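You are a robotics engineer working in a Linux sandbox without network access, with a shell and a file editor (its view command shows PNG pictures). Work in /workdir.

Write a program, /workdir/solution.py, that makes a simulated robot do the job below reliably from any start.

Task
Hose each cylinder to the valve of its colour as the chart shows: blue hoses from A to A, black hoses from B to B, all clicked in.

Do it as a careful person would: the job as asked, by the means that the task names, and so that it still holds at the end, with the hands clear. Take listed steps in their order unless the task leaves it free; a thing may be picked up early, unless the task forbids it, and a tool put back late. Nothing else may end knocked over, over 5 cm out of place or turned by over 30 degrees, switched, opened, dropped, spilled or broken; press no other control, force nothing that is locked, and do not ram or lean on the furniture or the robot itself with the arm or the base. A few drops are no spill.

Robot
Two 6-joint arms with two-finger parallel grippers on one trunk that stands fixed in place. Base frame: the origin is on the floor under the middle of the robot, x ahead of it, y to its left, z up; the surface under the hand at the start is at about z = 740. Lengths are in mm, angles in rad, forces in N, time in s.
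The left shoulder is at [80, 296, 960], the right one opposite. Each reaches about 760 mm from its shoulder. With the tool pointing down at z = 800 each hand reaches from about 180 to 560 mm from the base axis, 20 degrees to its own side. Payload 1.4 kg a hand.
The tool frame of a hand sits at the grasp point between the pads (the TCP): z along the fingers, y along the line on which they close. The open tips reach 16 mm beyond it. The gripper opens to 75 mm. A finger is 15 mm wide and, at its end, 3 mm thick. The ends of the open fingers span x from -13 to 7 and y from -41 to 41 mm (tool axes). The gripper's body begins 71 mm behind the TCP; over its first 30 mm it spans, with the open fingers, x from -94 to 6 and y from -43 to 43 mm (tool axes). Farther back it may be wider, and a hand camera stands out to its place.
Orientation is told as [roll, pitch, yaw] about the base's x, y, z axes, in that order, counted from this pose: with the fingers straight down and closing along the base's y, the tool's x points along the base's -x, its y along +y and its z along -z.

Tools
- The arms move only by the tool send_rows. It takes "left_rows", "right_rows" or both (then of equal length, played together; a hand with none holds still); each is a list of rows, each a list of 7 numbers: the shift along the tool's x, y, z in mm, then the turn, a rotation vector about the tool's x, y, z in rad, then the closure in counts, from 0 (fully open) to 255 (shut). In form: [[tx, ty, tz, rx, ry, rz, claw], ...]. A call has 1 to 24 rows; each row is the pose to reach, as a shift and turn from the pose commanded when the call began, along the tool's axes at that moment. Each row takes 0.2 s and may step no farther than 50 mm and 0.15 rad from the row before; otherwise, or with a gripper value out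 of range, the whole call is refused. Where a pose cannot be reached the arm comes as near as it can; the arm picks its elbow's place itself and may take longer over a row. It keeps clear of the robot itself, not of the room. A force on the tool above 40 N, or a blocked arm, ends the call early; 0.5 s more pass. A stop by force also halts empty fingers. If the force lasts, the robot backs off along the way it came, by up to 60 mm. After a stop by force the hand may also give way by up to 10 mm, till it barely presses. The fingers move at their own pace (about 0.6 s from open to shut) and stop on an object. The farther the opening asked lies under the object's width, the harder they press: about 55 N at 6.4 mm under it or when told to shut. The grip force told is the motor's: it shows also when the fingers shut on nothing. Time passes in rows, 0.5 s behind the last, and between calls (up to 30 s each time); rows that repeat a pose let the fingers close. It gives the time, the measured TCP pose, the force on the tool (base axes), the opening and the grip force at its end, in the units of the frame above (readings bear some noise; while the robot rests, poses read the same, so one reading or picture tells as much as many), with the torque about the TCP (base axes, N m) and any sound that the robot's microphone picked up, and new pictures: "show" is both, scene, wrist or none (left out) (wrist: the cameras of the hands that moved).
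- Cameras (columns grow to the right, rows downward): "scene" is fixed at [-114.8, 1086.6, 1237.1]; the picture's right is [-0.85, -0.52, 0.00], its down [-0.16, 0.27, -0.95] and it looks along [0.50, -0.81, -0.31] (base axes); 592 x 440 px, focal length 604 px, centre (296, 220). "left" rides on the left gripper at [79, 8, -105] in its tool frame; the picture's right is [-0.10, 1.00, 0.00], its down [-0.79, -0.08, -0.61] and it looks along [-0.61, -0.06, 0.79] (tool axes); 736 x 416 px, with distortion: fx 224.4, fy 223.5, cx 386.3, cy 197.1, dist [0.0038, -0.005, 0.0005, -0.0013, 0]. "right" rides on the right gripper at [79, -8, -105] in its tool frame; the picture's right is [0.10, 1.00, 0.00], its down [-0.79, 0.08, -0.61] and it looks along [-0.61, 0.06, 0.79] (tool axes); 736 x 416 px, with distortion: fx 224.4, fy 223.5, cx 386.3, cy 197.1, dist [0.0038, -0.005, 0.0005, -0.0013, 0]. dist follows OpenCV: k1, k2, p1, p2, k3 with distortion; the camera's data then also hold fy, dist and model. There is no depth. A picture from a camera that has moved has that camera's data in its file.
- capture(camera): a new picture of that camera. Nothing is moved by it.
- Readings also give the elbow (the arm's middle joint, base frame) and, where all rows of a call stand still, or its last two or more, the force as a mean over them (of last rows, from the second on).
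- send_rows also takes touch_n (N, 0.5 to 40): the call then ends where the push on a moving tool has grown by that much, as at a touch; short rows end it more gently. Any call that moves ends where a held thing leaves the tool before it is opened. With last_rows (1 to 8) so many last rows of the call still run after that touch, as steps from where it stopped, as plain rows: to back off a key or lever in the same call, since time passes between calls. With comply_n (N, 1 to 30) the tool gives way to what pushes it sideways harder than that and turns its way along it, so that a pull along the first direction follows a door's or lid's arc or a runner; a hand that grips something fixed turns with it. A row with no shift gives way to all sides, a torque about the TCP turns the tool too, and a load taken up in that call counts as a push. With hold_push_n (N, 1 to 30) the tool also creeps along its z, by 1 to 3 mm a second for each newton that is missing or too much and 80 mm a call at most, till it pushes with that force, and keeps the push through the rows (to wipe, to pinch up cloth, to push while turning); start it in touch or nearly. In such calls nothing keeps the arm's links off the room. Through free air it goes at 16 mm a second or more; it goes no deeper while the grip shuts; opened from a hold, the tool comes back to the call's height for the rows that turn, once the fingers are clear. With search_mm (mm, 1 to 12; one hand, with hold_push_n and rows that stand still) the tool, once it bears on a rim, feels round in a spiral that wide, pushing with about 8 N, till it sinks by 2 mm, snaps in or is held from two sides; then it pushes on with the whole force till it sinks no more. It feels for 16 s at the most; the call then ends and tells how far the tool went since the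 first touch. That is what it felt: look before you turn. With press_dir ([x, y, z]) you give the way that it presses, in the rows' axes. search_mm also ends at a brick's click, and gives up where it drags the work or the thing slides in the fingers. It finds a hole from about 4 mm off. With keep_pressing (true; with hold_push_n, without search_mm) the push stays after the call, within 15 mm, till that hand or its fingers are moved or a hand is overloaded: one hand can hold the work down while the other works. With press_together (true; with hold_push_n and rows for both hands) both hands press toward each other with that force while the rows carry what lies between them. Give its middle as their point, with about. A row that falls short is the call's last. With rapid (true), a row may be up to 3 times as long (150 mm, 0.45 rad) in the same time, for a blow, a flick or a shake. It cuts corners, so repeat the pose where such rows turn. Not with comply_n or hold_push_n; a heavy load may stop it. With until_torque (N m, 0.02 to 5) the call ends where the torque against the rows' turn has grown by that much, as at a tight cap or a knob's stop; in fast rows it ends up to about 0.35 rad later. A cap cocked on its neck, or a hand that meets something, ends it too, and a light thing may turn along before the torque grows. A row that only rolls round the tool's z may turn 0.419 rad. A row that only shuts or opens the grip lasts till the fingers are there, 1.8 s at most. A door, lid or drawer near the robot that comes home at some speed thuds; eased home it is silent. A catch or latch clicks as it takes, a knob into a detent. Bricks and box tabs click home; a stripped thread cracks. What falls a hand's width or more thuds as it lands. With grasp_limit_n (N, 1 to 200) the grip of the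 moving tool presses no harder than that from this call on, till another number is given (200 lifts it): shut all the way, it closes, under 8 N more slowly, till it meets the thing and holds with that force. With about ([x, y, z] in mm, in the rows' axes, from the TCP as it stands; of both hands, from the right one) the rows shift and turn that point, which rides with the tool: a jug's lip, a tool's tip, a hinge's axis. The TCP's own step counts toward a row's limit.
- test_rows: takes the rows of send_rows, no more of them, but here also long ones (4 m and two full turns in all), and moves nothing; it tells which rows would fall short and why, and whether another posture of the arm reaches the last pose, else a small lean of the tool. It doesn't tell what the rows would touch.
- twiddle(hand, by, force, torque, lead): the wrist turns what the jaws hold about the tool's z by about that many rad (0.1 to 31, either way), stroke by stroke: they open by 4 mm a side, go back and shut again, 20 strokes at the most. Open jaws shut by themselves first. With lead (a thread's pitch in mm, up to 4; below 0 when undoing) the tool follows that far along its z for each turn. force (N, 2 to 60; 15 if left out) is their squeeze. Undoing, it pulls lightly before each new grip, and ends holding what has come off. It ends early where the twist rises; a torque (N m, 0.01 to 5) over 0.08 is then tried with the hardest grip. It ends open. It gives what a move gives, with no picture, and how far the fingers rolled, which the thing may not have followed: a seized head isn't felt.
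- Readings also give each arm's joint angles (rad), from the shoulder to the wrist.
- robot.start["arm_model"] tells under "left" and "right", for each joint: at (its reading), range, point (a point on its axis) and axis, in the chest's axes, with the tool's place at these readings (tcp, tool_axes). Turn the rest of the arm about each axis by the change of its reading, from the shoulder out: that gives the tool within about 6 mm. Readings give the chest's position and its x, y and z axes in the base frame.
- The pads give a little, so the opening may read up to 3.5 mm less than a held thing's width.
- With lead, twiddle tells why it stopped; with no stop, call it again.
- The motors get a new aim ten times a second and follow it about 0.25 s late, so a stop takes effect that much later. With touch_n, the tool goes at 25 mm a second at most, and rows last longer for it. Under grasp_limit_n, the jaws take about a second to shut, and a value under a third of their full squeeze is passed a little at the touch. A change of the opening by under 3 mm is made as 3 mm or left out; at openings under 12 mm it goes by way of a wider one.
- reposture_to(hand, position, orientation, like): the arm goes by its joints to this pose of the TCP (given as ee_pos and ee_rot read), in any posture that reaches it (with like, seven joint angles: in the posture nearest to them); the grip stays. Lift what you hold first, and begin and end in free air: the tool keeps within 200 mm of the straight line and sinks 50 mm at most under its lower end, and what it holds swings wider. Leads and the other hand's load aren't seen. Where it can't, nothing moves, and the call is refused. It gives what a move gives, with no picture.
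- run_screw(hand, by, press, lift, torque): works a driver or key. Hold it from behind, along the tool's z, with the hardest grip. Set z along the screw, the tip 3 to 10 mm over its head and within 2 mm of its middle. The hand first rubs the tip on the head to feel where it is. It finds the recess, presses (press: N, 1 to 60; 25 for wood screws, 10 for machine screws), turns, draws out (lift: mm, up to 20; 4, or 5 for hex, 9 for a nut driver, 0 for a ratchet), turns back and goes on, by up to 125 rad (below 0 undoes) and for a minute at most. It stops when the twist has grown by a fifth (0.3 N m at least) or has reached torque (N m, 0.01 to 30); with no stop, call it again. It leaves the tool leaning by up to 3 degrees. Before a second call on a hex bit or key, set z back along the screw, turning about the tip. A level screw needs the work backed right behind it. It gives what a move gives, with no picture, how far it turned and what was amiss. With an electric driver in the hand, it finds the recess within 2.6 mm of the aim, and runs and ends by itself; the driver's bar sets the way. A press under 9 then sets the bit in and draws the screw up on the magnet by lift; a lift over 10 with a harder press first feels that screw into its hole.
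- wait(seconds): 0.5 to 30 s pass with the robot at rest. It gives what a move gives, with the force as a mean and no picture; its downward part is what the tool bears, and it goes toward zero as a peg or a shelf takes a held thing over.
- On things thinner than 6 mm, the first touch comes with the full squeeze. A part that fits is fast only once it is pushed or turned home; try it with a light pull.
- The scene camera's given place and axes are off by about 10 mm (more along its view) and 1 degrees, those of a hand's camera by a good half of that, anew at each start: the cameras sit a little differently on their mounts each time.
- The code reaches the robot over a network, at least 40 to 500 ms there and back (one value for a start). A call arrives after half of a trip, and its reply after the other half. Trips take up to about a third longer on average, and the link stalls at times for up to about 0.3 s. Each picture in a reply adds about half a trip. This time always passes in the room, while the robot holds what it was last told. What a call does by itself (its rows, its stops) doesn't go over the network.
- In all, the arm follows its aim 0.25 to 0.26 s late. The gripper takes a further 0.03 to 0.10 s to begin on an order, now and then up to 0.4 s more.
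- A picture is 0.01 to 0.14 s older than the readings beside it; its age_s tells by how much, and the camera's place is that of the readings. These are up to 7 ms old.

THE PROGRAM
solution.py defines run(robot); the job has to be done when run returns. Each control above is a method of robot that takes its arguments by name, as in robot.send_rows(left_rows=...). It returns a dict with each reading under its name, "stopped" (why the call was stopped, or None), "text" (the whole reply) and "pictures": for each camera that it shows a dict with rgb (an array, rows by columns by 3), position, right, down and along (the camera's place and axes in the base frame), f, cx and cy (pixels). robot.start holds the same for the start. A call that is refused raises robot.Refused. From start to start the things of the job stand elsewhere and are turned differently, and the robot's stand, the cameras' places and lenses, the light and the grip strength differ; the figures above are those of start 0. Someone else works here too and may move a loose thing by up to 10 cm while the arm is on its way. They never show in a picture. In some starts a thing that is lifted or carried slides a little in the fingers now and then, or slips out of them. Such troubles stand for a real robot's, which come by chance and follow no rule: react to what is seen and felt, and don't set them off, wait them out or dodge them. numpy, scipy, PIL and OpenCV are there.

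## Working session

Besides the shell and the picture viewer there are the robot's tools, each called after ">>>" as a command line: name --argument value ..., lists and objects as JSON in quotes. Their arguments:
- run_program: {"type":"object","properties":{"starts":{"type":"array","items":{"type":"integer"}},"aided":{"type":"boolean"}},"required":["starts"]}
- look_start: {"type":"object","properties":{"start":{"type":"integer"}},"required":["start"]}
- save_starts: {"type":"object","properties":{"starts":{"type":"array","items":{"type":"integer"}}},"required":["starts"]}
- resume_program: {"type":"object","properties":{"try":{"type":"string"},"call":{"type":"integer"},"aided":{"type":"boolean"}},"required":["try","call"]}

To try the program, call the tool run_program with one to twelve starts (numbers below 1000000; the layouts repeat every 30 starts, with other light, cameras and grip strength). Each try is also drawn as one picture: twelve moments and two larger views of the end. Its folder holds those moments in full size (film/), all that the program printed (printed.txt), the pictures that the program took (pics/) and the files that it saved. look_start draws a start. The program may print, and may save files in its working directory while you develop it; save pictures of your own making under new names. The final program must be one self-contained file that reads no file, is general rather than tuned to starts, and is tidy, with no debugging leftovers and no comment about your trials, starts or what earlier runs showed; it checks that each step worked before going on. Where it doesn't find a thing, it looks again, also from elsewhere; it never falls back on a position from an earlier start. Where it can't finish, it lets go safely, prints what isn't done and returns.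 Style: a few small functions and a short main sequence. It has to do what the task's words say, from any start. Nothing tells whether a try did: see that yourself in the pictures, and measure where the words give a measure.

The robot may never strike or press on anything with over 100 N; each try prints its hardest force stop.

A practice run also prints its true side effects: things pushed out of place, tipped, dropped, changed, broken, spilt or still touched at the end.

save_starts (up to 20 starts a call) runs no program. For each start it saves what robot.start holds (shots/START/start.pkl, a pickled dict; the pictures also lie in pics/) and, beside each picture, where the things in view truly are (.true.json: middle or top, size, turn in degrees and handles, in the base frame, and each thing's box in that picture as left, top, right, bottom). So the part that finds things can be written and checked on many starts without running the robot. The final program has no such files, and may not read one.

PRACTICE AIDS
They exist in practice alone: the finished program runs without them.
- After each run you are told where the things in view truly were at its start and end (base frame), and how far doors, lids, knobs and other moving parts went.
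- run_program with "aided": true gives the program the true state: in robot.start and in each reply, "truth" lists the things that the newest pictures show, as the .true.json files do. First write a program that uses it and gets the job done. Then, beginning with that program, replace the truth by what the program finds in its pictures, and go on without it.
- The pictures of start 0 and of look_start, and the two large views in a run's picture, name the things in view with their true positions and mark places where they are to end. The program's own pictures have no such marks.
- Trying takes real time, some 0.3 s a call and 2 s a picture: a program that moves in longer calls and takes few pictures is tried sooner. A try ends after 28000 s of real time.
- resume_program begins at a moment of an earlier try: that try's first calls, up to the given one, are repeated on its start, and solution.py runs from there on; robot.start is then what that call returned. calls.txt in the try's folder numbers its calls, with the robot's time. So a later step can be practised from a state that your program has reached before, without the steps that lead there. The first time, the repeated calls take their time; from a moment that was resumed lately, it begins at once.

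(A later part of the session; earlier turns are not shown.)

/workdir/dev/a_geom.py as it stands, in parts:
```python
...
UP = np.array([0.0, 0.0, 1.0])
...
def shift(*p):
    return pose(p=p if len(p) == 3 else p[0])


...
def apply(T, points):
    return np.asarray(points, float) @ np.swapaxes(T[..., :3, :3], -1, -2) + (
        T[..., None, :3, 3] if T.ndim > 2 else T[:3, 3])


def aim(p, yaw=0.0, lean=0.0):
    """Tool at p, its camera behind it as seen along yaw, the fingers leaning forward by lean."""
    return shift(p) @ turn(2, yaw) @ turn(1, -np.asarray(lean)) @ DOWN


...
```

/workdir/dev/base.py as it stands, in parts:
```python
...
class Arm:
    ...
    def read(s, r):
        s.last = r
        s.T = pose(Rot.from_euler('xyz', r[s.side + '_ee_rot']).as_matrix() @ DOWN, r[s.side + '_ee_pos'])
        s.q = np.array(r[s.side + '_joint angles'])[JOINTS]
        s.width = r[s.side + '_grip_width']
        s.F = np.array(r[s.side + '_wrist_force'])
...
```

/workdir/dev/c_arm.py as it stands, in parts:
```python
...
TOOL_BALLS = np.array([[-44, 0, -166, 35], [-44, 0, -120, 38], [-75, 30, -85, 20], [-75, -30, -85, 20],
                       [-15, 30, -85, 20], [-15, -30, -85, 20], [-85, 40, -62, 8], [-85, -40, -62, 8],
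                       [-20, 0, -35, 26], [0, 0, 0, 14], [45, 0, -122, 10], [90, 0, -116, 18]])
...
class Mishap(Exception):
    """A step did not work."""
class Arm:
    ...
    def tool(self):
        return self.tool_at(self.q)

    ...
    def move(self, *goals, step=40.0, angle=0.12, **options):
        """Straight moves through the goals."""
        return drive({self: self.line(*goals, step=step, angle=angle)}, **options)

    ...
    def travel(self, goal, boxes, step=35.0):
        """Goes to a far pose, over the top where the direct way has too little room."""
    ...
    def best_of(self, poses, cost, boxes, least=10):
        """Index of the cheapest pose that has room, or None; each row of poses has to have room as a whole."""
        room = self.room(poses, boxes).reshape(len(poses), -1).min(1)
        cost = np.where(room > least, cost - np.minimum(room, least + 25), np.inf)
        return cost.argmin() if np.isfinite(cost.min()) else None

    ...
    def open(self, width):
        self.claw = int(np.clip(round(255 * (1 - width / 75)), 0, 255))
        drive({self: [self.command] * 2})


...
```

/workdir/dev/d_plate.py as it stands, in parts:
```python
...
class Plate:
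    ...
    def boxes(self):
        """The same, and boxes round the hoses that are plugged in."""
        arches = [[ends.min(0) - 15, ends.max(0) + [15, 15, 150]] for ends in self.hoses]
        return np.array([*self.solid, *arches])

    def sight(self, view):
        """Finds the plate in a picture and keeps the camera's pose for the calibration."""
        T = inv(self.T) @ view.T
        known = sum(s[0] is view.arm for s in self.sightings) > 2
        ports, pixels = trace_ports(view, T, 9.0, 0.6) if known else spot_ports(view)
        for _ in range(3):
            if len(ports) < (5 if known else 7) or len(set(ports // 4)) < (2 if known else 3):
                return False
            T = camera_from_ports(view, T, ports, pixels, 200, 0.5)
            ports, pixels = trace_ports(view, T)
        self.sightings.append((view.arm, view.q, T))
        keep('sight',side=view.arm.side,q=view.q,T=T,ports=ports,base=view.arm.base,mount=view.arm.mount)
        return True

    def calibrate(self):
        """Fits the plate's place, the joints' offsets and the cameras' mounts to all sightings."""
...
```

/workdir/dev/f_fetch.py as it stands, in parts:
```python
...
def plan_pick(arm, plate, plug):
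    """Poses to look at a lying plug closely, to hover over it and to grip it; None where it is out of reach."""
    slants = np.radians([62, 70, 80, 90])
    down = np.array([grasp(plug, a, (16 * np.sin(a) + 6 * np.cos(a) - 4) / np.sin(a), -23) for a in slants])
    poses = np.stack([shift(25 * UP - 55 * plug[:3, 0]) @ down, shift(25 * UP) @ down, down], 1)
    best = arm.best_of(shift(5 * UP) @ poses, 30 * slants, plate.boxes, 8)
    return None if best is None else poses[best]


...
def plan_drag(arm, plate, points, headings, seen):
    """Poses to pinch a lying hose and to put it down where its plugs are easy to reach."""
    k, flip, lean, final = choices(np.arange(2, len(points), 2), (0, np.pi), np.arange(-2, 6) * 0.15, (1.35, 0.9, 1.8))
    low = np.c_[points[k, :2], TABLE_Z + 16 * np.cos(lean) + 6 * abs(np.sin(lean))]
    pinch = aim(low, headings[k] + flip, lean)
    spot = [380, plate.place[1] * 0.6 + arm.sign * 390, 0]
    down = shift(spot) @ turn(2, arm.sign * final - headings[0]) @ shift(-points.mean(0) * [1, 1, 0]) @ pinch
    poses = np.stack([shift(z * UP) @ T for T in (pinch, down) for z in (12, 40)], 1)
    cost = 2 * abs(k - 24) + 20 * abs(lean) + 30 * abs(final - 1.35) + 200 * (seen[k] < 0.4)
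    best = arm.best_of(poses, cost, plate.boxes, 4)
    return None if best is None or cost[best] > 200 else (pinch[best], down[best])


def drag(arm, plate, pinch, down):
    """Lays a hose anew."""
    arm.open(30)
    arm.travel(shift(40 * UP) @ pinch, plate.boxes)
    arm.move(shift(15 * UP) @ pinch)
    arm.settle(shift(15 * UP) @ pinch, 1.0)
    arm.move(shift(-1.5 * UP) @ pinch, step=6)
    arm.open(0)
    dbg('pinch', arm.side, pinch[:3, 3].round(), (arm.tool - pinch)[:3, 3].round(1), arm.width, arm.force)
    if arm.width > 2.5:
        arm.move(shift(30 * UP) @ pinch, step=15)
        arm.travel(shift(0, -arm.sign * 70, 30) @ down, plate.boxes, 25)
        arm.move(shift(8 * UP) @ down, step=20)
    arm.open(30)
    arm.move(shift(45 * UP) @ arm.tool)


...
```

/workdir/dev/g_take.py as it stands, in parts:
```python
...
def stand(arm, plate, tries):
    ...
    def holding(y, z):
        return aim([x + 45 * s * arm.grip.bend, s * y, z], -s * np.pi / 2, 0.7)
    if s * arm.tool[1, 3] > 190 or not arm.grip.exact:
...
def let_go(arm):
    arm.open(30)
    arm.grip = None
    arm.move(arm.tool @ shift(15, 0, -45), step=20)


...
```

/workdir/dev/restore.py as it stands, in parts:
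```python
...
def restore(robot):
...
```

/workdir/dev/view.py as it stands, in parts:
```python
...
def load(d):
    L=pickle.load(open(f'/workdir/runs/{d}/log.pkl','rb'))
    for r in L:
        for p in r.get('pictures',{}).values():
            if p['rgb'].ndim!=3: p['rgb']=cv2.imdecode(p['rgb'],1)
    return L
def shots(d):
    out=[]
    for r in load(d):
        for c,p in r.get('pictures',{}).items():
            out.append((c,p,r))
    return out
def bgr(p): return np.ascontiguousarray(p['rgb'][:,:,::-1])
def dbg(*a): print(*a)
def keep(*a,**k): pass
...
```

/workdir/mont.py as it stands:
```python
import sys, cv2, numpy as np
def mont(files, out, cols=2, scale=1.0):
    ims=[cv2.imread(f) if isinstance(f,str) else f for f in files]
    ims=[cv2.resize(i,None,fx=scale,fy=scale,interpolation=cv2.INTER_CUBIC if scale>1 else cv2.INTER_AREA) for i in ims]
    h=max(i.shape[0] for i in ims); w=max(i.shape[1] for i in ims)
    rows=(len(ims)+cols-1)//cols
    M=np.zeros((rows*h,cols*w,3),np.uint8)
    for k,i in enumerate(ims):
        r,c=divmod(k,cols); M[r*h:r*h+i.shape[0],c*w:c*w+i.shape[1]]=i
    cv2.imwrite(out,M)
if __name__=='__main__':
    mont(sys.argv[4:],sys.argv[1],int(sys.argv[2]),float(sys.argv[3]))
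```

>>> run_program --starts '[32,36,39]' --aided true

```text
start 32: the program ran to its end; ended at 212 s after 107 calls; force stops 0; side effects: none; picture: runs/029_start32/film.png
truly, at the start (base frame, mm): blue air hose middle [237.0, 303.0, 744.0]; blue hose plug middle [238.0, 200.0, 746.0], turned 18.0 degrees; blue hose plug middle [297.0, 218.0, 746.0], turned 18.0 degrees; blue air hose middle [401.0, 349.0, 744.0]; blue hose plug middle [366.0, 252.0, 746.0], turned -3.0 degrees; blue hose plug middle [428.0, 249.0, 746.0], turned -3.0 degrees; blue air hose middle [547.0, 327.0, 744.0]; blue hose plug middle [520.0, 227.0, 746.0], turned 2.0 degrees; blue hose plug middle [582.0, 230.0, 746.0], turned 2.0 degrees; black air hose middle [238.0, -300.0, 744.0]; black hose plug middle [237.0, -196.0, 746.0], turned -17.0 degrees; black hose plug middle [296.0, -214.0, 747.0], turned -17.0 degrees; black air hose middle [345.0, -395.0, 744.0]; black hose plug middle [294.0, -306.0, 746.0], turned 13.0 degrees; black hose plug middle [354.0, -292.0, 746.0], turned 13.0 degrees; black air hose middle [473.0, -432.0, 744.0]
truly, at the end (base frame, mm): blue air hose middle [415.0, 614.0, 746.0]; blue hose plug middle [363.0, 533.0, 747.0], turned -21.0 degrees; blue hose plug middle [348.0, 549.0, 748.0], turned -59.0 degrees; blue air hose middle [401.0, 349.0, 744.0]; blue hose plug middle [366.0, 252.0, 746.0], turned -3.0 degrees; blue hose plug middle [428.0, 249.0, 746.0], turned -3.0 degrees; blue air hose middle [547.0, 327.0, 744.0]; blue hose plug middle [520.0, 227.0, 746.0], turned 2.0 degrees; blue hose plug middle [582.0, 230.0, 746.0], turned 2.0 degrees; black air hose middle [238.0, -299.0, 744.0]; black hose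 plug middle [237.0, -196.0, 746.0], turned -17.0 degrees; black hose plug middle [296.0, -214.0, 746.0], turned -17.0 degrees; black air hose middle [434.0, -595.0, 744.0]; black hose plug middle [328.0, -554.0, 746.0], turned 50.0 degrees; black hose plug middle [426.0, -481.0, 746.0], turned 23.0 degrees; black air hose middle [473.0, -432.0, 744.0]

start 36: the program ran to its end; ended at 230 s after 110 calls; force stops 0; side effects: none; picture: runs/029_start36/film.png
truly, at the start (base frame, mm): blue air hose middle [325.0, 363.0, 744.0]; blue hose plug middle [288.0, 266.0, 746.0], turned -3.0 degrees; blue hose plug middle [350.0, 263.0, 746.0], turned -3.0 degrees; blue air hose middle [434.0, 409.0, 744.0]; blue hose plug middle [393.0, 315.0, 746.0], turned -6.0 degrees; blue hose plug middle [455.0, 308.0, 746.0], turned -6.0 degrees; blue air hose middle [497.0, 352.0, 744.0]; blue hose plug middle [479.0, 245.0, 746.0], turned 20.0 degrees; blue hose plug middle [537.0, 267.0, 746.0], turned 20.0 degrees; black air hose middle [313.0, -319.0, 744.0]; black hose plug middle [302.0, -217.0, 746.0], turned -12.0 degrees; black hose plug middle [363.0, -229.0, 746.0], turned -12.0 degrees; black air hose middle [418.0, -335.0, 744.0]; black hose plug middle [401.0, -233.0, 746.0], turned -8.0 degrees; black hose plug middle [462.0, -242.0, 746.0], turned -8.0 degrees; black air hose middle [612.0, -356.0, 744.0]
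truly, at the end (base frame, mm): blue air hose middle [427.0, 569.0, 745.0]; blue hose plug middle [307.0, 560.0, 747.0], turned -64.0 degrees; blue hose plug middle [416.0, 446.0, 748.0], turned -21.0 degrees; blue air hose middle [434.0, 409.0, 744.0]; blue hose plug middle [393.0, 315.0, 746.0], turned -6.0 degrees; blue hose plug middle [455.0, 308.0, 746.0], turned -6.0 degrees; blue air hose middle [497.0, 352.0, 744.0]; blue hose plug middle [479.0, 245.0, 746.0], turned 20.0 degrees; blue hose plug middle [537.0, 267.0, 746.0], turned 20.0 degrees; black air hose middle [294.0, -64.0, 744.0]; black hose plug middle [272.0, -156.0, 746.0], turned 151.0 degrees; black hose plug middle [254.0, -157.0, 746.0], turned 169.0 degrees; black air hose middle [418.0, -335.0, 744.0]; black hose plug middle [401.0, -233.0, 746.0], turned -8.0 degrees; black hose plug middle [462.0, -242.0, 746.0], turned -8.0 degrees; black air hose middle [612.0, -356.0, 744.0]

start 39: the program ran to its end; ended at 215 s after 106 calls; force stops 0; side effects: none; picture: runs/029_start39/film.png
truly, at the start (base frame, mm): blue air hose middle [323.0, 293.0, 744.0]; blue hose plug middle [280.0, 200.0, 746.0], turned -7.0 degrees; blue hose plug middle [342.0, 192.0, 746.0], turned -7.0 degrees; blue air hose middle [495.0, 290.0, 744.0]; blue hose plug middle [467.0, 191.0, 746.0], turned 1.0 degrees; blue hose plug middle [529.0, 192.0, 746.0], turned 1.0 degrees; blue air hose middle [619.0, 297.0, 744.0]; blue hose plug middle [609.0, 195.0, 746.0], turned 12.0 degrees; blue hose plug middle [670.0, 207.0, 746.0], turned 12.0 degrees; black air hose middle [390.0, -435.0, 744.0]; black hose plug middle [363.0, -335.0, 746.0], turned -3.0 degrees; black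 hose plug middle [425.0, -338.0, 746.0], turned -3.0 degrees; black air hose middle [469.0, -355.0, 744.0]; black hose plug middle [439.0, -256.0, 746.0], turned 0.0 degrees; black hose plug middle [501.0, -257.0, 746.0], turned 0.0 degrees; black air hose middle [632.0, -377.0, 744.0]
truly, at the end (base frame, mm): blue air hose middle [449.0, 563.0, 744.0]; blue hose plug middle [333.0, 545.0, 746.0], turned -62.0 degrees; blue hose plug middle [434.0, 444.0, 746.0], turned -24.0 degrees; blue air hose middle [495.0, 290.0, 744.0]; blue hose plug middle [467.0, 191.0, 746.0], turned 1.0 degrees; blue hose plug middle [529.0, 192.0, 746.0], turned 1.0 degrees; blue air hose middle [619.0, 297.0, 744.0]; blue hose plug middle [609.0, 195.0, 746.0], turned 12.0 degrees; blue hose plug middle [670.0, 207.0, 746.0], turned 12.0 degrees; black air hose middle [442.0, -579.0, 744.0]; black hose plug middle [326.0, -557.0, 746.0], turned 60.0 degrees; black hose plug middle [430.0, -461.0, 746.0], turned 23.0 degrees; black air hose middle [469.0, -355.0, 744.0]; black hose plug middle [439.0, -256.0, 746.0], turned 0.0 degrees; black hose plug middle [501.0, -257.0, 746.0], turned 0.0 degrees; black air hose middle [632.0, -377.0, 744.0]
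```

```bash
cd /workdir/runs; for s in 32 36 39; do echo == $s; cut -c1-210 029_start$s/notes.txt | grep -v '  plug' ; done
```

```text
== 32
[43 75s] plate [397.47  -19.178 777.972   0.017] 0.78 18
[55 91s] pick left [293. 205. 747.] miss [-1.2  1.1  1.8] 13.3 [-1.  -0.9  0.4]
[56 93s] PICKED left 1.0
[61 114s] STOOD [242.47  15.   740.  ]
[64 119s]   standing []
[64 119s] MISHAP the free plug was not seen
[86 159s] pick right [ 287. -284.  747.] miss [ 0.4 -0.   0.8] 13.4 [ 0.  -0.3  0.7]
[87 160s] PICKED right 1.0
[92 180s]   >> right hand out of reach, approached as far as the arm can: row 20 (row 20: the arm would meet the robot's body; short by 11.0 mm and 0.0 rad)
[92 180s] STOOD [242.47 -15.   740.  ]
[95 185s]   standing [(0.85, [180.0, -4.0, 742.0]), (0.85, [175.0, -10.0, 741.0]), (0.66, [173.0, -12.0, 744.0])]
[96 187s]   >> left hand out of reach, approached as far as the arm can: row 4 (row 4: the arm would meet the robot's body; short by 5.0 mm and 0.035 rad)
[98 189s]   >> left hand out of reach, approached as far as the arm can: row 4 (row 4: the arm would meet the robot's body; short by 6.0 mm and 0.0 rad)
[99 189s]   standing [(0.81, [181.0, -6.0, 741.0]), (0.77, [178.0, -5.0, 742.0])]
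[99 189s] MISHAP the free plug is out of reach
cpu 9
== 36
[46 84s] plate [459.422  16.079 777.75   -0.024] 0.92 20
[61 106s] pick left [298. 241. 747.] miss [-0.2 -0.4  1.1] 12.8 [-0.1  0.6  0.8]
[62 108s] PICKED left -1.0
[67 128s] STOOD [304.422  15.    740.   ]
[70 134s]   standing []
[70 134s] MISHAP the free plug was not seen
[93 179s] pick right [ 306. -204.  747.] miss [-0.4  0.7  0.2] 12.0 [-0.3  0.5  0.7]
[94 181s] PICKED right 1.0
[96 189s]   >> heard: thud | stopped in row 13 (right hand): the held thing left the tool; the commanded pose is now the measured one
[99 201s] STOOD [304.422 -15.    740.   ]
[102 207s]   standing []
[102 207s] MISHAP the free plug was not seen
cpu 8
== 39
[46 79s] plate [498.661 -18.007 777.626   0.008] 0.87 19
[58 95s] pick left [271. 187. 747.] miss [1.3 0.  0.7] 13.2 [0.1 0.1 1.2]
[59 97s] PICKED left -1.0
[64 117s] STOOD [343.661  15.    740.   ]
[67 123s]   standing []
[67 123s] MISHAP the free plug was not seen
[89 164s] pick right [ 364. -310.  747.] miss [-0.7  0.5  1.4] 13.0 [-0.7  0.4  0.8]
[90 166s] PICKED right 1.0
[95 187s] STOOD [343.661 -15.    740.   ]
[98 192s]   standing []
[98 192s] MISHAP the free plug was not seen
cpu 9
```

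```bash
cd /workdir/dev; python3 - <<'E'
from view import *
import os
if os.path.exists("/workdir/v/m.png"): os.remove("/workdir/v/m.png")
ims=[]
for s,ns in((32,(64,95)),(36,(70,)),(39,(67,98))):
    S={r['n']:(c,p,r) for c,p,r in shots('029_start%d'%s)}
    for n in ns:
        c,p,r=S[n]; ims.append(bgr(p)); print(s,n,[(t['centre'],t.get('tilt')) for t in r['truth'] if 'plug' in t['name'] and abs(t['centre'][1])<190 or t['centre'][2]>750], r['left_ee_pos'], r['right_ee_pos'])
mont(ims,'/workdir/v/m.png',2)
E
```

```text
Traceback (most recent call last):
  File "<stdin>", line 8, in <module>
KeyError: 'left_ee_pos'
```

View /workdir/v/m.png

```text
The path /workdir/v/m.png does not exist. Please provide a valid path.
```

```bash
cd /workdir/dev; cat > t25.py <<'E'
from view import *
import os
if os.path.exists("/workdir/v/m.png"): os.remove("/workdir/v/m.png")
ims=[]
for a in sys.argv[2:]:
    s,ns=a.split(':')
    S={r['n']:(c,p,r) for c,p,r in shots(sys.argv[1]+'_start'+s)}
    for n in map(int,ns.split(',')):
        c,p,r=S[n]; im=bgr(p); cv2.putText(im,'%s:%d %s'%(s,n,c),(5,15),0,0.5,(0,255,255),1); ims.append(im)
        print(s,n,[(np.array(t['centre'],int).tolist(),t.get('tilt')) for t in r.get('truth',[]) if 'plug' in t['name'] and (abs(t['centre'][1])<150 or t['centre'][2]>750)])
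mont(ims,'/workdir/v/m.png',2)
E
python3 t25.py 029 32:64,95 36:70 39:67,98
```

```text
32 64 [([341, 0, 762], 36), ([295, 182, 784], 22)]
32 95 [([199, -178, 789], 23), ([178, -18, 757], 30)]
36 70 [([248, 191, 786], 24), ([197, 28, 755], 41)]
39 67 [([305, 181, 784], 25), ([250, 11, 755], 41)]
39 98 [([301, -187, 787], 23), ([248, -29, 755], 39)]
```

View /workdir/v/m.png

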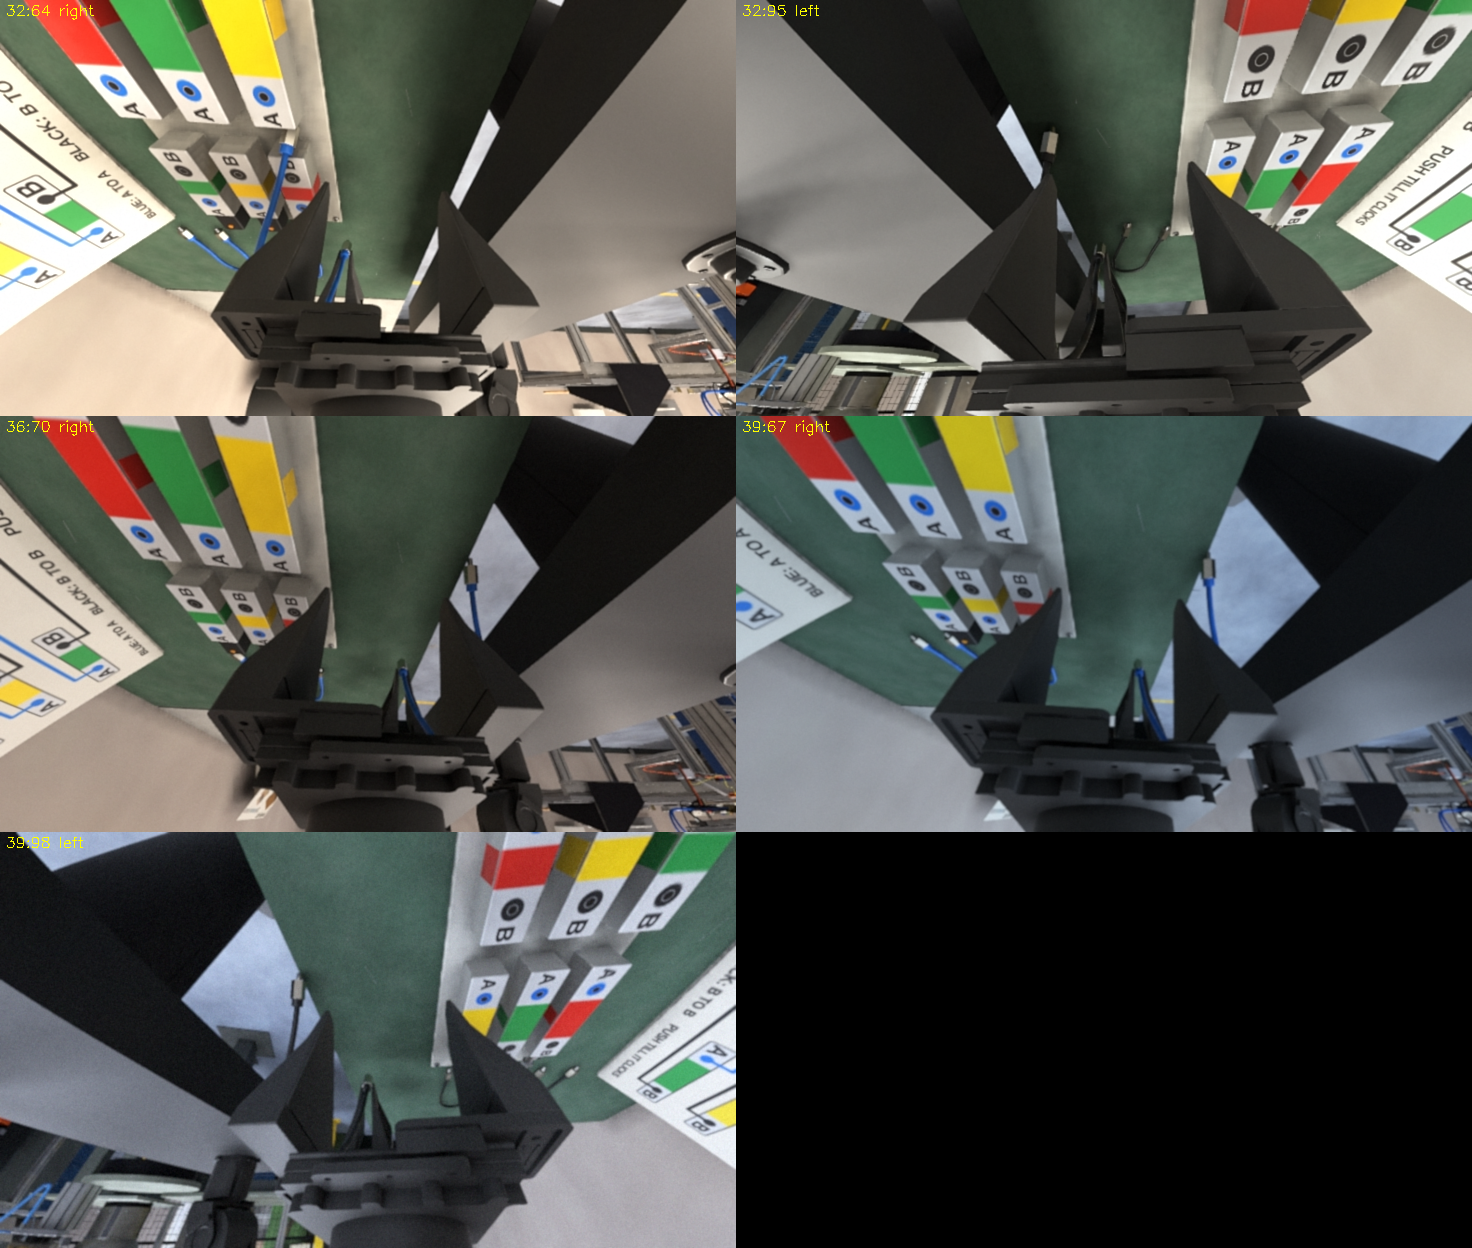

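```bash
cd /workdir/dev; python3 - <<'E'
from view import *
L=load('029_start36')
for r in L:
    if r.get('call') and 91<=r['n']<=97 and 'right_grip_width' in r: print(r['n'],r['t'],r['right_ee_pos'],r['right_grip_width'],r['right_grasp_force'],r['stopped'])
for r in L:
    if r.get('call') and r['n']==96: print(r['text'])
for r in L:
    if r.get('call') and 60<=r['n']<=67 and 'left_grip_width' in r: print(r['n'],r['t'],r['left_ee_pos'],r['left_grip_width'],r['left_grasp_force'],r['stopped'])
E
```

```text
91 175.8 [299.4, -227.6, 783.4] 27.4 0.0 None
92 177.5 [299.5, -226.9, 759.2] 27.4 0.1 None
93 178.9 [299.0, -226.9, 758.8] 12.0 58.9 None
94 180.7 [296.8, -226.3, 817.5] 12.0 59.3 None
95 186.3 [240.0, -256.5, 892.8] 11.8 59.5 None
96 189.4 [250.7, -269.2, 933.2] 0.0 45.5 stopped in row 13 (right hand): the held thing left the tool; the commanded pose is now the measured one
97 193.2 [249.8, -70.5, 949.8] 0.0 45.3 None
t: 189.4
left_ee_pos: [235.4, 436.4, 962.0]
left_ee_rot: [-0.024, 0.063, 0.415]
left_wrist_force: [0.4, 0.3, -0.5]
left_torque: [-0.01, -0.01, -0.02]
left_grip_width: 29.5
left_grasp_force: 0.1
left_joint angles: [-0.627, 0.038, 0.0, 1.873, 1.299, 1.56, -0.211]
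left_elbow: [84.3, 317.9, 1223.8]
right_ee_pos: [250.7, -269.2, 933.2]
right_ee_rot: [0.258, -0.621, 1.178]
right_wrist_force: [-0.1, 0.3, -0.8]
right_torque: [-0.05, 0.02, -0.02]
right_grip_width: 0.0
right_grasp_force: 45.5
right_joint angles: [-0.185, -0.159, 0.0, 2.203, 1.267, 0.923, -1.503]
right_elbow: [39.0, -296.1, 1221.1]
right joints allow a turn about the tool's z of: [3.84, -0.524]
chest position: [0.1, -0.1, 960.1]
chest axes: [[1.0, 0.0, 0.0], [0.0, 1.0, 0.0], [0.0, 0.0, 1.0]]
heard: thud
stopped in row 13 (right hand): the held thing left the tool; the commanded pose is now the measured one
60 104.5 [290.7, 271.3, 765.9] 27.3 0.1 None
61 105.9 [289.8, 271.0, 765.7] 12.8 58.4 None
62 107.7 [287.5, 271.3, 824.4] 12.8 59.3 None
63 113.3 [230.8, 293.3, 895.3] 12.8 58.9 None
64 116.7 [246.3, 287.5, 926.3] 12.8 58.6 None
65 120.5 [251.1, 89.5, 942.0] 12.6 59.0 None
66 123.2 [251.1, 89.4, 942.1] 12.6 59.6 None
67 128.2 [249.2, 201.3, 801.0] 12.8 59.0 None
```

```bash
cd /workdir/runs; grep -h "look held" 028_start*/notes.txt; cd ../dev; python3 - <<'E'
from view import *
for d in('028_start36','029_start32','029_start39','028_start43'):
    L=load(d); print(d,[(r[s+'_grip_width'],r[s+'_grasp_force']) for r in L if 'left_grip_width' in r for s in('left','right') if r[s+'_grasp_force']>20][::3])
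E
```

```text
[62 99s] look held left [224.1 208.4 757.7] 13.6
[98 168s] look held right [ 230.7 -204.8  755.6] 13.4
[65 115s] look held left [299.2 267.  755.6] 13.7
[104 193s] look held right [ 301.2 -232.8  754.6] 13.3
[64 106s] look held left [275.  216.1 756.1] 13.5
[103 180s] look held right [ 364.4 -339.8  756.3] 13.5
[59 116s] look held left [297.1 246.5 756. ] 13.7
[98 200s] look held right [ 316.4 -220.7  756. ] 13.4
[65 102s] look held left [301.9 242.1 755.9] 13.5
[104 172s] look held right [ 224.7 -271.1  756.9] 13.5
028_start36 [(13.7, 58.7), (13.7, 59.0), (13.5, 59.5), (13.5, 59.0), (13.7, 59.4), (13.3, 58.8), (13.3, 58.9), (13.3, 59.3), (13.3, 59.0), (13.3, 59.2)]
029_start32 [(13.3, 60.0), (13.4, 60.0), (13.4, 59.4), (13.4, 59.8), (13.4, 59.5), (13.4, 59.9), (13.4, 60.0), (13.4, 60.3), (13.4, 59.8), (13.4, 60.2)]
029_start39 [(13.2, 57.8), (13.0, 58.1), (13.0, 57.3), (13.0, 58.3), (13.0, 57.7), (13.0, 58.1), (13.0, 57.9), (13.0, 58.3), (13.0, 58.1), (13.0, 58.0)]
028_start43 [(13.7, 50.7), (13.7, 51.2), (13.7, 51.0), (13.7, 51.2), (13.7, 50.8), (13.4, 50.5), (13.4, 50.6), (13.4, 50.8), (13.4, 50.8), (13.4, 51.0)]
```

```bash
cd /workdir/dev; python3 - <<'E'
s=open('f_fetch.py').read()
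s=s.replace("(16 * np.sin(a) + 6 * np.cos(a) - 4) / np.sin(a)","16 + (3 * np.cos(a) - 6.8) / np.sin(a)")
s=s.replace("16 * np.cos(lean) + 6 * abs","16 * np.cos(lean) + 3 * abs")
s=s.replace("best_of(shift(5 * UP) @ poses","best_of(shift(9 * UP) @ poses")
open('f_fetch.py','w').write(s)
s=open('g_take.py').read()
s=s.replace("x + 45 * s * arm.grip.bend","x - 48 * s * arm.grip.bend")
s=s.replace("""    arm.open(30)
    arm.grip = None
""","""    arm.grip = None
    arm.open(30)
""")
open('g_take.py','w').write(s)
s=open('c_arm.py').read()
s=s.replace("""        if cut:
            return True
""","""        for arm in (arm, arm.other):
            if arm.grip and arm.width < 9:
                arm.grip = None
                raise Mishap("a plug slipped out of the " + arm.side + " hand")
        if cut:
            return True
""")
open('c_arm.py','w').write(s)
E
./build.sh a_geom.py b_kin.py c_arm.py d_plate.py e_plugs.py f_fetch.py g_take.py x_help.py e22.py
```

```text
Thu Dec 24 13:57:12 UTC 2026
```

>>> run_program --starts '[32,36,39]' --aided true

```text
start 32: the program ran to its end; ended at 217 s after 124 calls; force stops 0; side effects: none; picture: runs/030_start32/film.png
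truly, at the start (base frame, mm): blue air hose middle [237.0, 303.0, 744.0]; blue hose plug middle [238.0, 200.0, 746.0], turned 18.0 degrees; blue hose plug middle [297.0, 218.0, 746.0], turned 18.0 degrees; blue air hose middle [401.0, 349.0, 744.0]; blue hose plug middle [366.0, 252.0, 746.0], turned -3.0 degrees; blue hose plug middle [428.0, 249.0, 746.0], turned -3.0 degrees; blue air hose middle [547.0, 327.0, 744.0]; blue hose plug middle [520.0, 227.0, 746.0], turned 2.0 degrees; blue hose plug middle [582.0, 230.0, 746.0], turned 2.0 degrees; black air hose middle [238.0, -300.0, 744.0]; black hose plug middle [237.0, -196.0, 746.0], turned -17.0 degrees; black hose plug middle [296.0, -214.0, 747.0], turned -17.0 degrees; black air hose middle [345.0, -395.0, 744.0]; black hose plug middle [294.0, -306.0, 746.0], turned 13.0 degrees; black hose plug middle [354.0, -292.0, 746.0], turned 13.0 degrees; black air hose middle [473.0, -432.0, 744.0]
truly, at the end (base frame, mm): blue air hose middle [431.0, 620.0, 746.0]; blue hose plug middle [392.0, 535.0, 747.0], turned -14.0 degrees; blue hose plug middle [364.0, 550.0, 748.0], turned -54.0 degrees; blue air hose middle [401.0, 349.0, 744.0]; blue hose plug middle [366.0, 252.0, 746.0], turned -3.0 degrees; blue hose plug middle [428.0, 250.0, 746.0], turned -1.0 degrees; blue air hose middle [549.0, 327.0, 744.0]; blue hose plug middle [536.0, 229.0, 746.0], turned 11.0 degrees; blue hose plug middle [582.0, 230.0, 746.0], turned 2.0 degrees; black air hose middle [238.0, -300.0, 744.0]; black hose plug middle [237.0, -196.0, 746.0], turned -17.0 degrees; black hose plug middle [296.0, -214.0, 747.0], turned -17.0 degrees; black air hose middle [437.0, 473.0, 744.0]; black hose plug middle [441.0, 330.0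, 747.0], turned 167.0 degrees; black hose plug middle [328.0, 567.0, 747.0], turned 31.0 degrees; black air hose middle [473.0, -432.0, 744.0]

start 36: the program ran to its end; ended at 267 s after 137 calls; force stops 0; side effects: none; picture: runs/030_start36/film.png
truly, at the start (base frame, mm): blue air hose middle [325.0, 363.0, 744.0]; blue hose plug middle [288.0, 266.0, 746.0], turned -3.0 degrees; blue hose plug middle [350.0, 263.0, 746.0], turned -3.0 degrees; blue air hose middle [434.0, 409.0, 744.0]; blue hose plug middle [393.0, 315.0, 746.0], turned -6.0 degrees; blue hose plug middle [455.0, 308.0, 746.0], turned -6.0 degrees; blue air hose middle [497.0, 352.0, 744.0]; blue hose plug middle [479.0, 245.0, 746.0], turned 20.0 degrees; blue hose plug middle [537.0, 267.0, 746.0], turned 20.0 degrees; black air hose middle [313.0, -319.0, 744.0]; black hose plug middle [302.0, -217.0, 746.0], turned -12.0 degrees; black hose plug middle [363.0, -229.0, 746.0], turned -12.0 degrees; black air hose middle [418.0, -335.0, 744.0]; black hose plug middle [401.0, -233.0, 746.0], turned -8.0 degrees; black hose plug middle [462.0, -242.0, 746.0], turned -8.0 degrees; black air hose middle [612.0, -356.0, 744.0]
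truly, at the end (base frame, mm): blue air hose middle [428.0, 590.0, 744.0]; blue hose plug middle [313.0, 561.0, 746.0], turned -57.0 degrees; blue hose plug middle [425.0, 471.0, 753.0], turned -20.0 degrees; blue air hose middle [434.0, 409.0, 744.0]; blue hose plug middle [393.0, 315.0, 746.0], turned -6.0 degrees; blue hose plug middle [455.0, 308.0, 746.0], turned -6.0 degrees; blue air hose middle [497.0, 352.0, 744.0]; blue hose plug middle [479.0, 245.0, 746.0], turned 20.0 degrees; blue hose plug middle [537.0, 267.0, 746.0], turned 20.0 degrees; black air hose middle [444.0, -605.0, 736.0]; black hose plug middle [343.0, -555.0, 748.0], turned 44.0 degrees; black hose plug middle [445.0, -492.0, 747.0], turned 17.0 degrees; black air hose middle [418.0, -335.0, 744.0]; black hose plug middle [401.0, -233.0, 746.0], turned -8.0 degrees; black hose plug middle [462.0, -242.0, 746.0], turned -8.0 degrees; black air hose middle [612.0, -356.0, 744.0]

start 39: the program ran to its end; ended at 263 s after 147 calls; force stops 0; side effects: none; picture: runs/030_start39/film.png
truly, at the start (base frame, mm): blue air hose middle [323.0, 293.0, 744.0]; blue hose plug middle [280.0, 200.0, 746.0], turned -7.0 degrees; blue hose plug middle [342.0, 192.0, 746.0], turned -7.0 degrees; blue air hose middle [495.0, 290.0, 744.0]; blue hose plug middle [467.0, 191.0, 746.0], turned 1.0 degrees; blue hose plug middle [529.0, 192.0, 746.0], turned 1.0 degrees; blue air hose middle [619.0, 297.0, 744.0]; blue hose plug middle [609.0, 195.0, 746.0], turned 12.0 degrees; blue hose plug middle [670.0, 207.0, 746.0], turned 12.0 degrees; black air hose middle [390.0, -435.0, 744.0]; black hose plug middle [363.0, -335.0, 746.0], turned -3.0 degrees; black hose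 plug middle [425.0, -338.0, 746.0], turned -3.0 degrees; black air hose middle [469.0, -355.0, 744.0]; black hose plug middle [439.0, -256.0, 746.0], turned 0.0 degrees; black hose plug middle [501.0, -257.0, 746.0], turned 0.0 degrees; black air hose middle [632.0, -377.0, 744.0]
truly, at the end (base frame, mm): blue air hose middle [450.0, 575.0, 744.0]; blue hose plug middle [340.0, 540.0, 746.0], turned -53.0 degrees; blue hose plug middle [442.0, 458.0, 746.0], turned -21.0 degrees; blue air hose middle [495.0, 290.0, 744.0]; blue hose plug middle [467.0, 191.0, 746.0], turned 1.0 degrees; blue hose plug middle [529.0, 192.0, 746.0], turned 1.0 degrees; blue air hose middle [619.0, 297.0, 744.0]; blue hose plug middle [609.0, 195.0, 746.0], turned 12.0 degrees; blue hose plug middle [670.0, 207.0, 746.0], turned 12.0 degrees; black air hose middle [456.0, -570.0, 744.0]; black hose plug middle [333.0, -562.0, 746.0], turned 67.0 degrees; black hose plug middle [453.0, -445.0, 746.0], turned 18.0 degrees; black air hose middle [469.0, -355.0, 744.0]; black hose plug middle [439.0, -256.0, 746.0], turned 0.0 degrees; black hose plug middle [501.0, -257.0, 746.0], turned 0.0 degrees; black air hose middle [632.0, -377.0, 744.0]
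```

```bash
cd /workdir/runs; for s in 32 36 39; do echo == $s; cut -c1-200 030_start$s/notes.txt | grep -v '  plug' ; done
```

```text
== 32
[43 75s] plate [397.634 -19.472 778.116   0.016] 0.81 18
[55 92s] pick left [294. 205. 747.] miss [-0.7  1.   1.8] 13.6 [-0.3 -0.1  0.2]
[56 93s] PICKED left 1.0
[57 98s]   >> left hand out of reach, approached as far as the arm can: row 17 (row 17: the arm would meet the robot's body; short by 4.0 mm and 0.087 rad)
[58 99s]   >> left hand out of reach, approached as far as the arm can: row 4 (row 4: the arm would meet the robot's body; short by 6.0 mm and 0.087 rad)
[60 102s]   >> left hand out of reach, approached as far as the arm can: row 1 (row 1: the arm would meet the robot's body; short by 11.0 mm and 0.122 rad)
[60 102s] STOOD [242.634  15.    740.   ]
[63 108s]   standing []
[63 108s] MISHAP the free plug was not seen
[84 143s] pick right [ 287. -285.  747.] miss [0.6 0.  2.1] 13.6 [-1.   0.  -0.5]
[85 145s] PICKED right 1.0
[90 165s] STOOD [242.634 -15.    740.   ]
[93 170s]   standing [(0.92, [241.0, -25.0, 741.0]), (0.9, [240.0, -22.0, 742.0]), (0.7, [243.0, -32.0, 744.0])]
[94 172s]   >> left hand out of reach, approached as far as the arm can: row 4 (row 4: the arm would meet the robot's body; short by 4.0 mm and 0.017 rad)
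[97 174s]   standing [(0.86, [239.0, -19.0, 742.0]), (0.66, [235.0, -25.0, 744.0])]
[104 182s]    T ([292, -191, 789], 22) ([239, -46, 752], 53)
[105 183s] take left [240.3 -21.9 741.4] [74.7 39.8  5.7] miss [-0.8  -0.02  0.73 -0.   -0.   -0.  ] 11.8 [-0.3 -0.4  0.1]
[106 183s]    T ([292, -191, 789], 22) ([238, -46, 752], 55)
[106 183s] TOOK 47.05
[109 188s] SETDOWN [ 242.634 -226.36   742.   ]
[112 191s]   standing [(0.81, [243.0, -225.0, 744.0]), (0.79, [244.0, -226.0, 742.0]), (0.65, [242.0, -220.0, 741.0])]
[115 195s]   >> right hand out of reach, approached as far as the arm can: row 2 (row 2: the arm would meet the robot's body; short by 6.0 mm and 0.0 rad)
[116 195s]   standing [(0.78, [245.0, -224.0, 742.0]), (0.72, [244.0, -223.0, 744.0])]
[116 195s] MISHAP the free plug is out of reach
cpu 10
== 36
[46 85s] plate [459.551  16.069 777.704  -0.024] 0.92 20
[58 103s] pick left [299. 241. 747.] miss [ 0.1 -0.1  1.1] 13.7 [0.5 0.3 0. ]
[59 105s] PICKED left -1.0
[64 126s] STOOD [304.551  15.    740.   ]
[67 131s]   standing [(0.95, [297.0, 16.0, 742.0]), (0.91, [294.0, 18.0, 741.0]), (0.73, [299.0, 27.0, 744.0])]
[71 135s]   standing [(0.7, [294.0, 19.0, 741.0]), (0.64, [301.0, 18.0, 742.0])]
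[79 146s]    T ([341, 194, 788], 23) ([285, 39, 755], 42)
[80 148s] take right [296.2  18.3 743.5] [-78.2  30.   -5.7] miss [-1.09 -0.72 -0.51  0.01 -0.    0.  ] 0.0 [ 0.5 -0.6 -0.5]
[81 148s]    T ([341, 194, 788], 23) ([283, 46, 753], 49)
[83 151s] MISHAP the fingers missed the free plug
[103 194s] pick right [ 306. -204.  747.] miss [-0.7  0.2  0.8] 13.7 [-0.3 -0.9 -0.7]
[104 195s] PICKED right 1.0
[109 217s] STOOD [304.551 -15.    740.   ]
[112 222s]   standing [(0.9, [300.0, -22.0, 742.0]), (0.85, [303.0, -23.0, 741.0]), (0.71, [297.0, -32.0, 744.0])]
[116 227s]   standing [(0.7, [298.0, -20.0, 742.0])]
[125 238s]    T ([351, -179, 791], 21) ([288, -36, 754], 47)
[126 240s] take left [299.2 -23.2 741.2] [77.5 33.   0. ] miss [ 0.43  0.05 -0.23 -0.    0.   -0.  ] 0.0 [0.7 1.4 1.4]
[127 240s]    T ([351, -179, 791], 21) ([286, -43, 752], 53)
[129 244s] MISHAP the fingers missed the free plug
cpu 10
== 39
[46 80s] plate [498.505 -18.162 777.614   0.008] 0.85 19
[59 96s] pick left [270. 188. 747.] miss [-0.2  0.   1.2] 13.5 [-0.6  0.   0.4]
[60 98s] PICKED left -1.0
[65 118s] STOOD [343.505  15.    740.   ]
[68 124s]   standing [(0.93, [343.0, 26.0, 741.0]), (0.91, [342.0, 16.0, 742.0]), (0.77, [344.0, 27.0, 744.0])]
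[72 128s]   standing []
[72 128s] MISHAP the free plug was not seen
[94 171s] pick right [ 364. -310.  747.] miss [-0.4 -0.   1.4] 13.5 [ 0.1 -0.5 -0.4]
[95 172s] PICKED right 1.0
[100 193s] STOOD [343.505 -15.    740.   ]
[103 199s]   standing [(0.89, [342.0, -21.0, 741.0]), (0.87, [339.0, -20.0, 742.0]), (0.7, [335.0, -30.0, 744.0])]
[107 203s]   standing [(0.66, [342.0, -21.0, 741.0])]
[114 212s]    T ([393, -192, 790], 23) ([340, -35, 755], 38)
[115 213s] take left [338.8 -23.6 740.8] [70.9 18.2  0. ] miss [ 0.14  0.35  0.03  0.    0.   -0.  ] 13.5 [-0.1  0.3  1.4]
[116 213s]    T ([393, -192, 790], 23) ([339, -35, 755], 38)
[116 213s] TOOK 46.87
[119 218s] SETDOWN [ 343.505 -216.3    742.   ]
[122 221s]   standing [(0.9, [346.0, -215.0, 744.0]), (0.9, [343.0, -206.0, 741.0]), (0.81, [341.0, -210.0, 742.0])]
[126 225s]   standing [(0.79, [339.0, -216.0, 742.0]), (0.66, [343.0, -211.0, 742.0])]
[132 232s]    T ([353, -200, 751], 58) ([339, -35, 755], 38)
[133 234s] take right [ 343.2 -212.4  739.6] [-110.6   42.5   -5.7] miss [ 0.6   0.97  1.39 -0.    0.01  0.  ] 11.9 [0.  0.9 0.1]
[134 234s]    T ([350, -197, 751], 58) ([339, -35, 755], 38)
[134 234s] TOOK2 46.64
[136 238s] look both left [342.9  77.5 858.7] 13.5
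[136 238s]    T ([345, -71, 850], 16) ([345, 61, 847], 20)
[137 238s] look both right [343.2 -79.  857.4] 11.9
[137 238s]    T ([345, -71, 850], 16) ([345, 61, 847], 20)
cpu 12
```

```bash
cd /workdir/dev; python3 t25.py 030 36:67,69,71,79 39:68,70,72,114
```

```text
36 67 [([342, 194, 788], 23), ([286, 34, 756], 37)]
36 69 [([342, 194, 788], 23), ([286, 34, 756], 37)]
36 71 [([341, 194, 788], 23), ([286, 34, 756], 37)]
36 79 [([341, 194, 788], 23), ([285, 39, 755], 42)]
39 68 [([397, 181, 788], 22), ([343, 27, 756], 37)]
39 70 [([397, 181, 788], 22), ([343, 27, 756], 37)]
39 72 [([397, 181, 788], 22), ([343, 28, 755], 39)]
39 114 [([393, -192, 790], 23), ([340, -35, 755], 38)]
```

View /workdir/v/m.png

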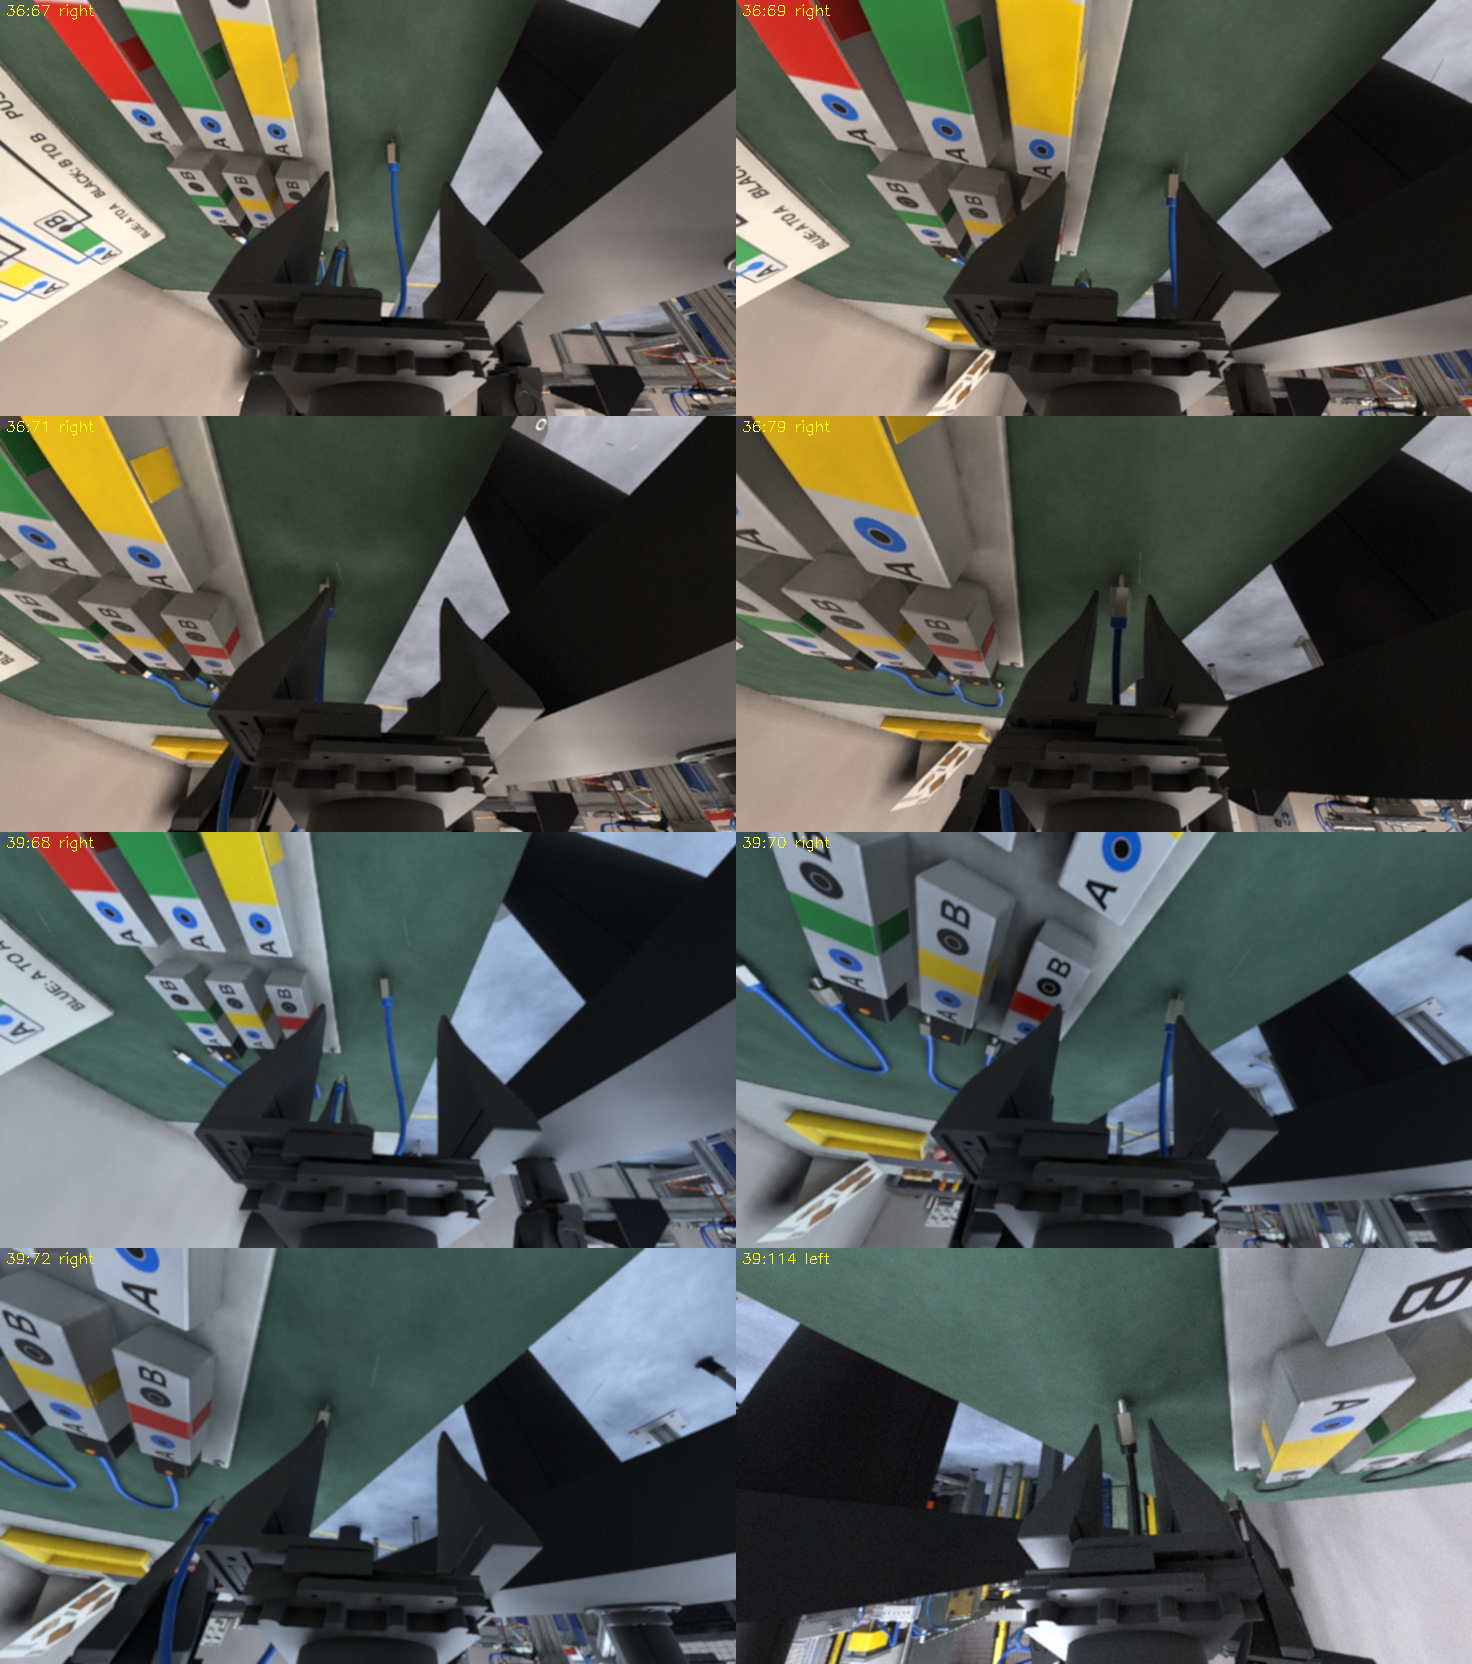

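```bash
cd /workdir/dev; python3 restore.py 030_start39 46; cat > e23.py <<'E'
def run(robot):
    plate=restore(robot); L,R=plate.arms
    for w in (27,13):
      L.open(w)
      for lean in ((0,-25,-32,-37,-42,-48,-55,30,45,50,55,60,66) if w==27 else (-32,-37,-42,-48,-55)):
        T=aim([340,0,0],-1.57,np.radians(lean))
        low=min(apply(T,TOOL_BALLS[:,:3])[:,2]-TOOL_BALLS[:,3]); T=shift(0,0,740-low)@T
        L.travel(shift(0,0,25)@T,plate.boxes[1:]); o=[]
        L.move(shift(0,0,5)@T,step=10); z0=L.tool[2,3]-5-T[2,3]
        for d in(-4,-10,-16,-22):
            L.move(shift(0,0,d)@T,step=4); U=L.tool
            o.append('| %d: z %.1f lean %.1f F %.0f'%(d,U[2,3]-740,np.degrees(np.arctan2(-U[2,0],-U[2,2])),L.force[2])); keep('hull',T=U,d=d,w=w,F=L.force)
            if U[2,3]-T[2,3]-d-z0>7 or L.force[2]>10: break
        dbg(w,lean,'model %.1f'%-low,*o)
        L.move(shift(0,0,30)@T,step=10)
E
./build.sh a_geom.py b_kin.py c_arm.py d_plate.py e_plugs.py f_fetch.py g_take.py x_help.py x_state.py e23.py
```

```text
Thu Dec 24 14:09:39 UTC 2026
```

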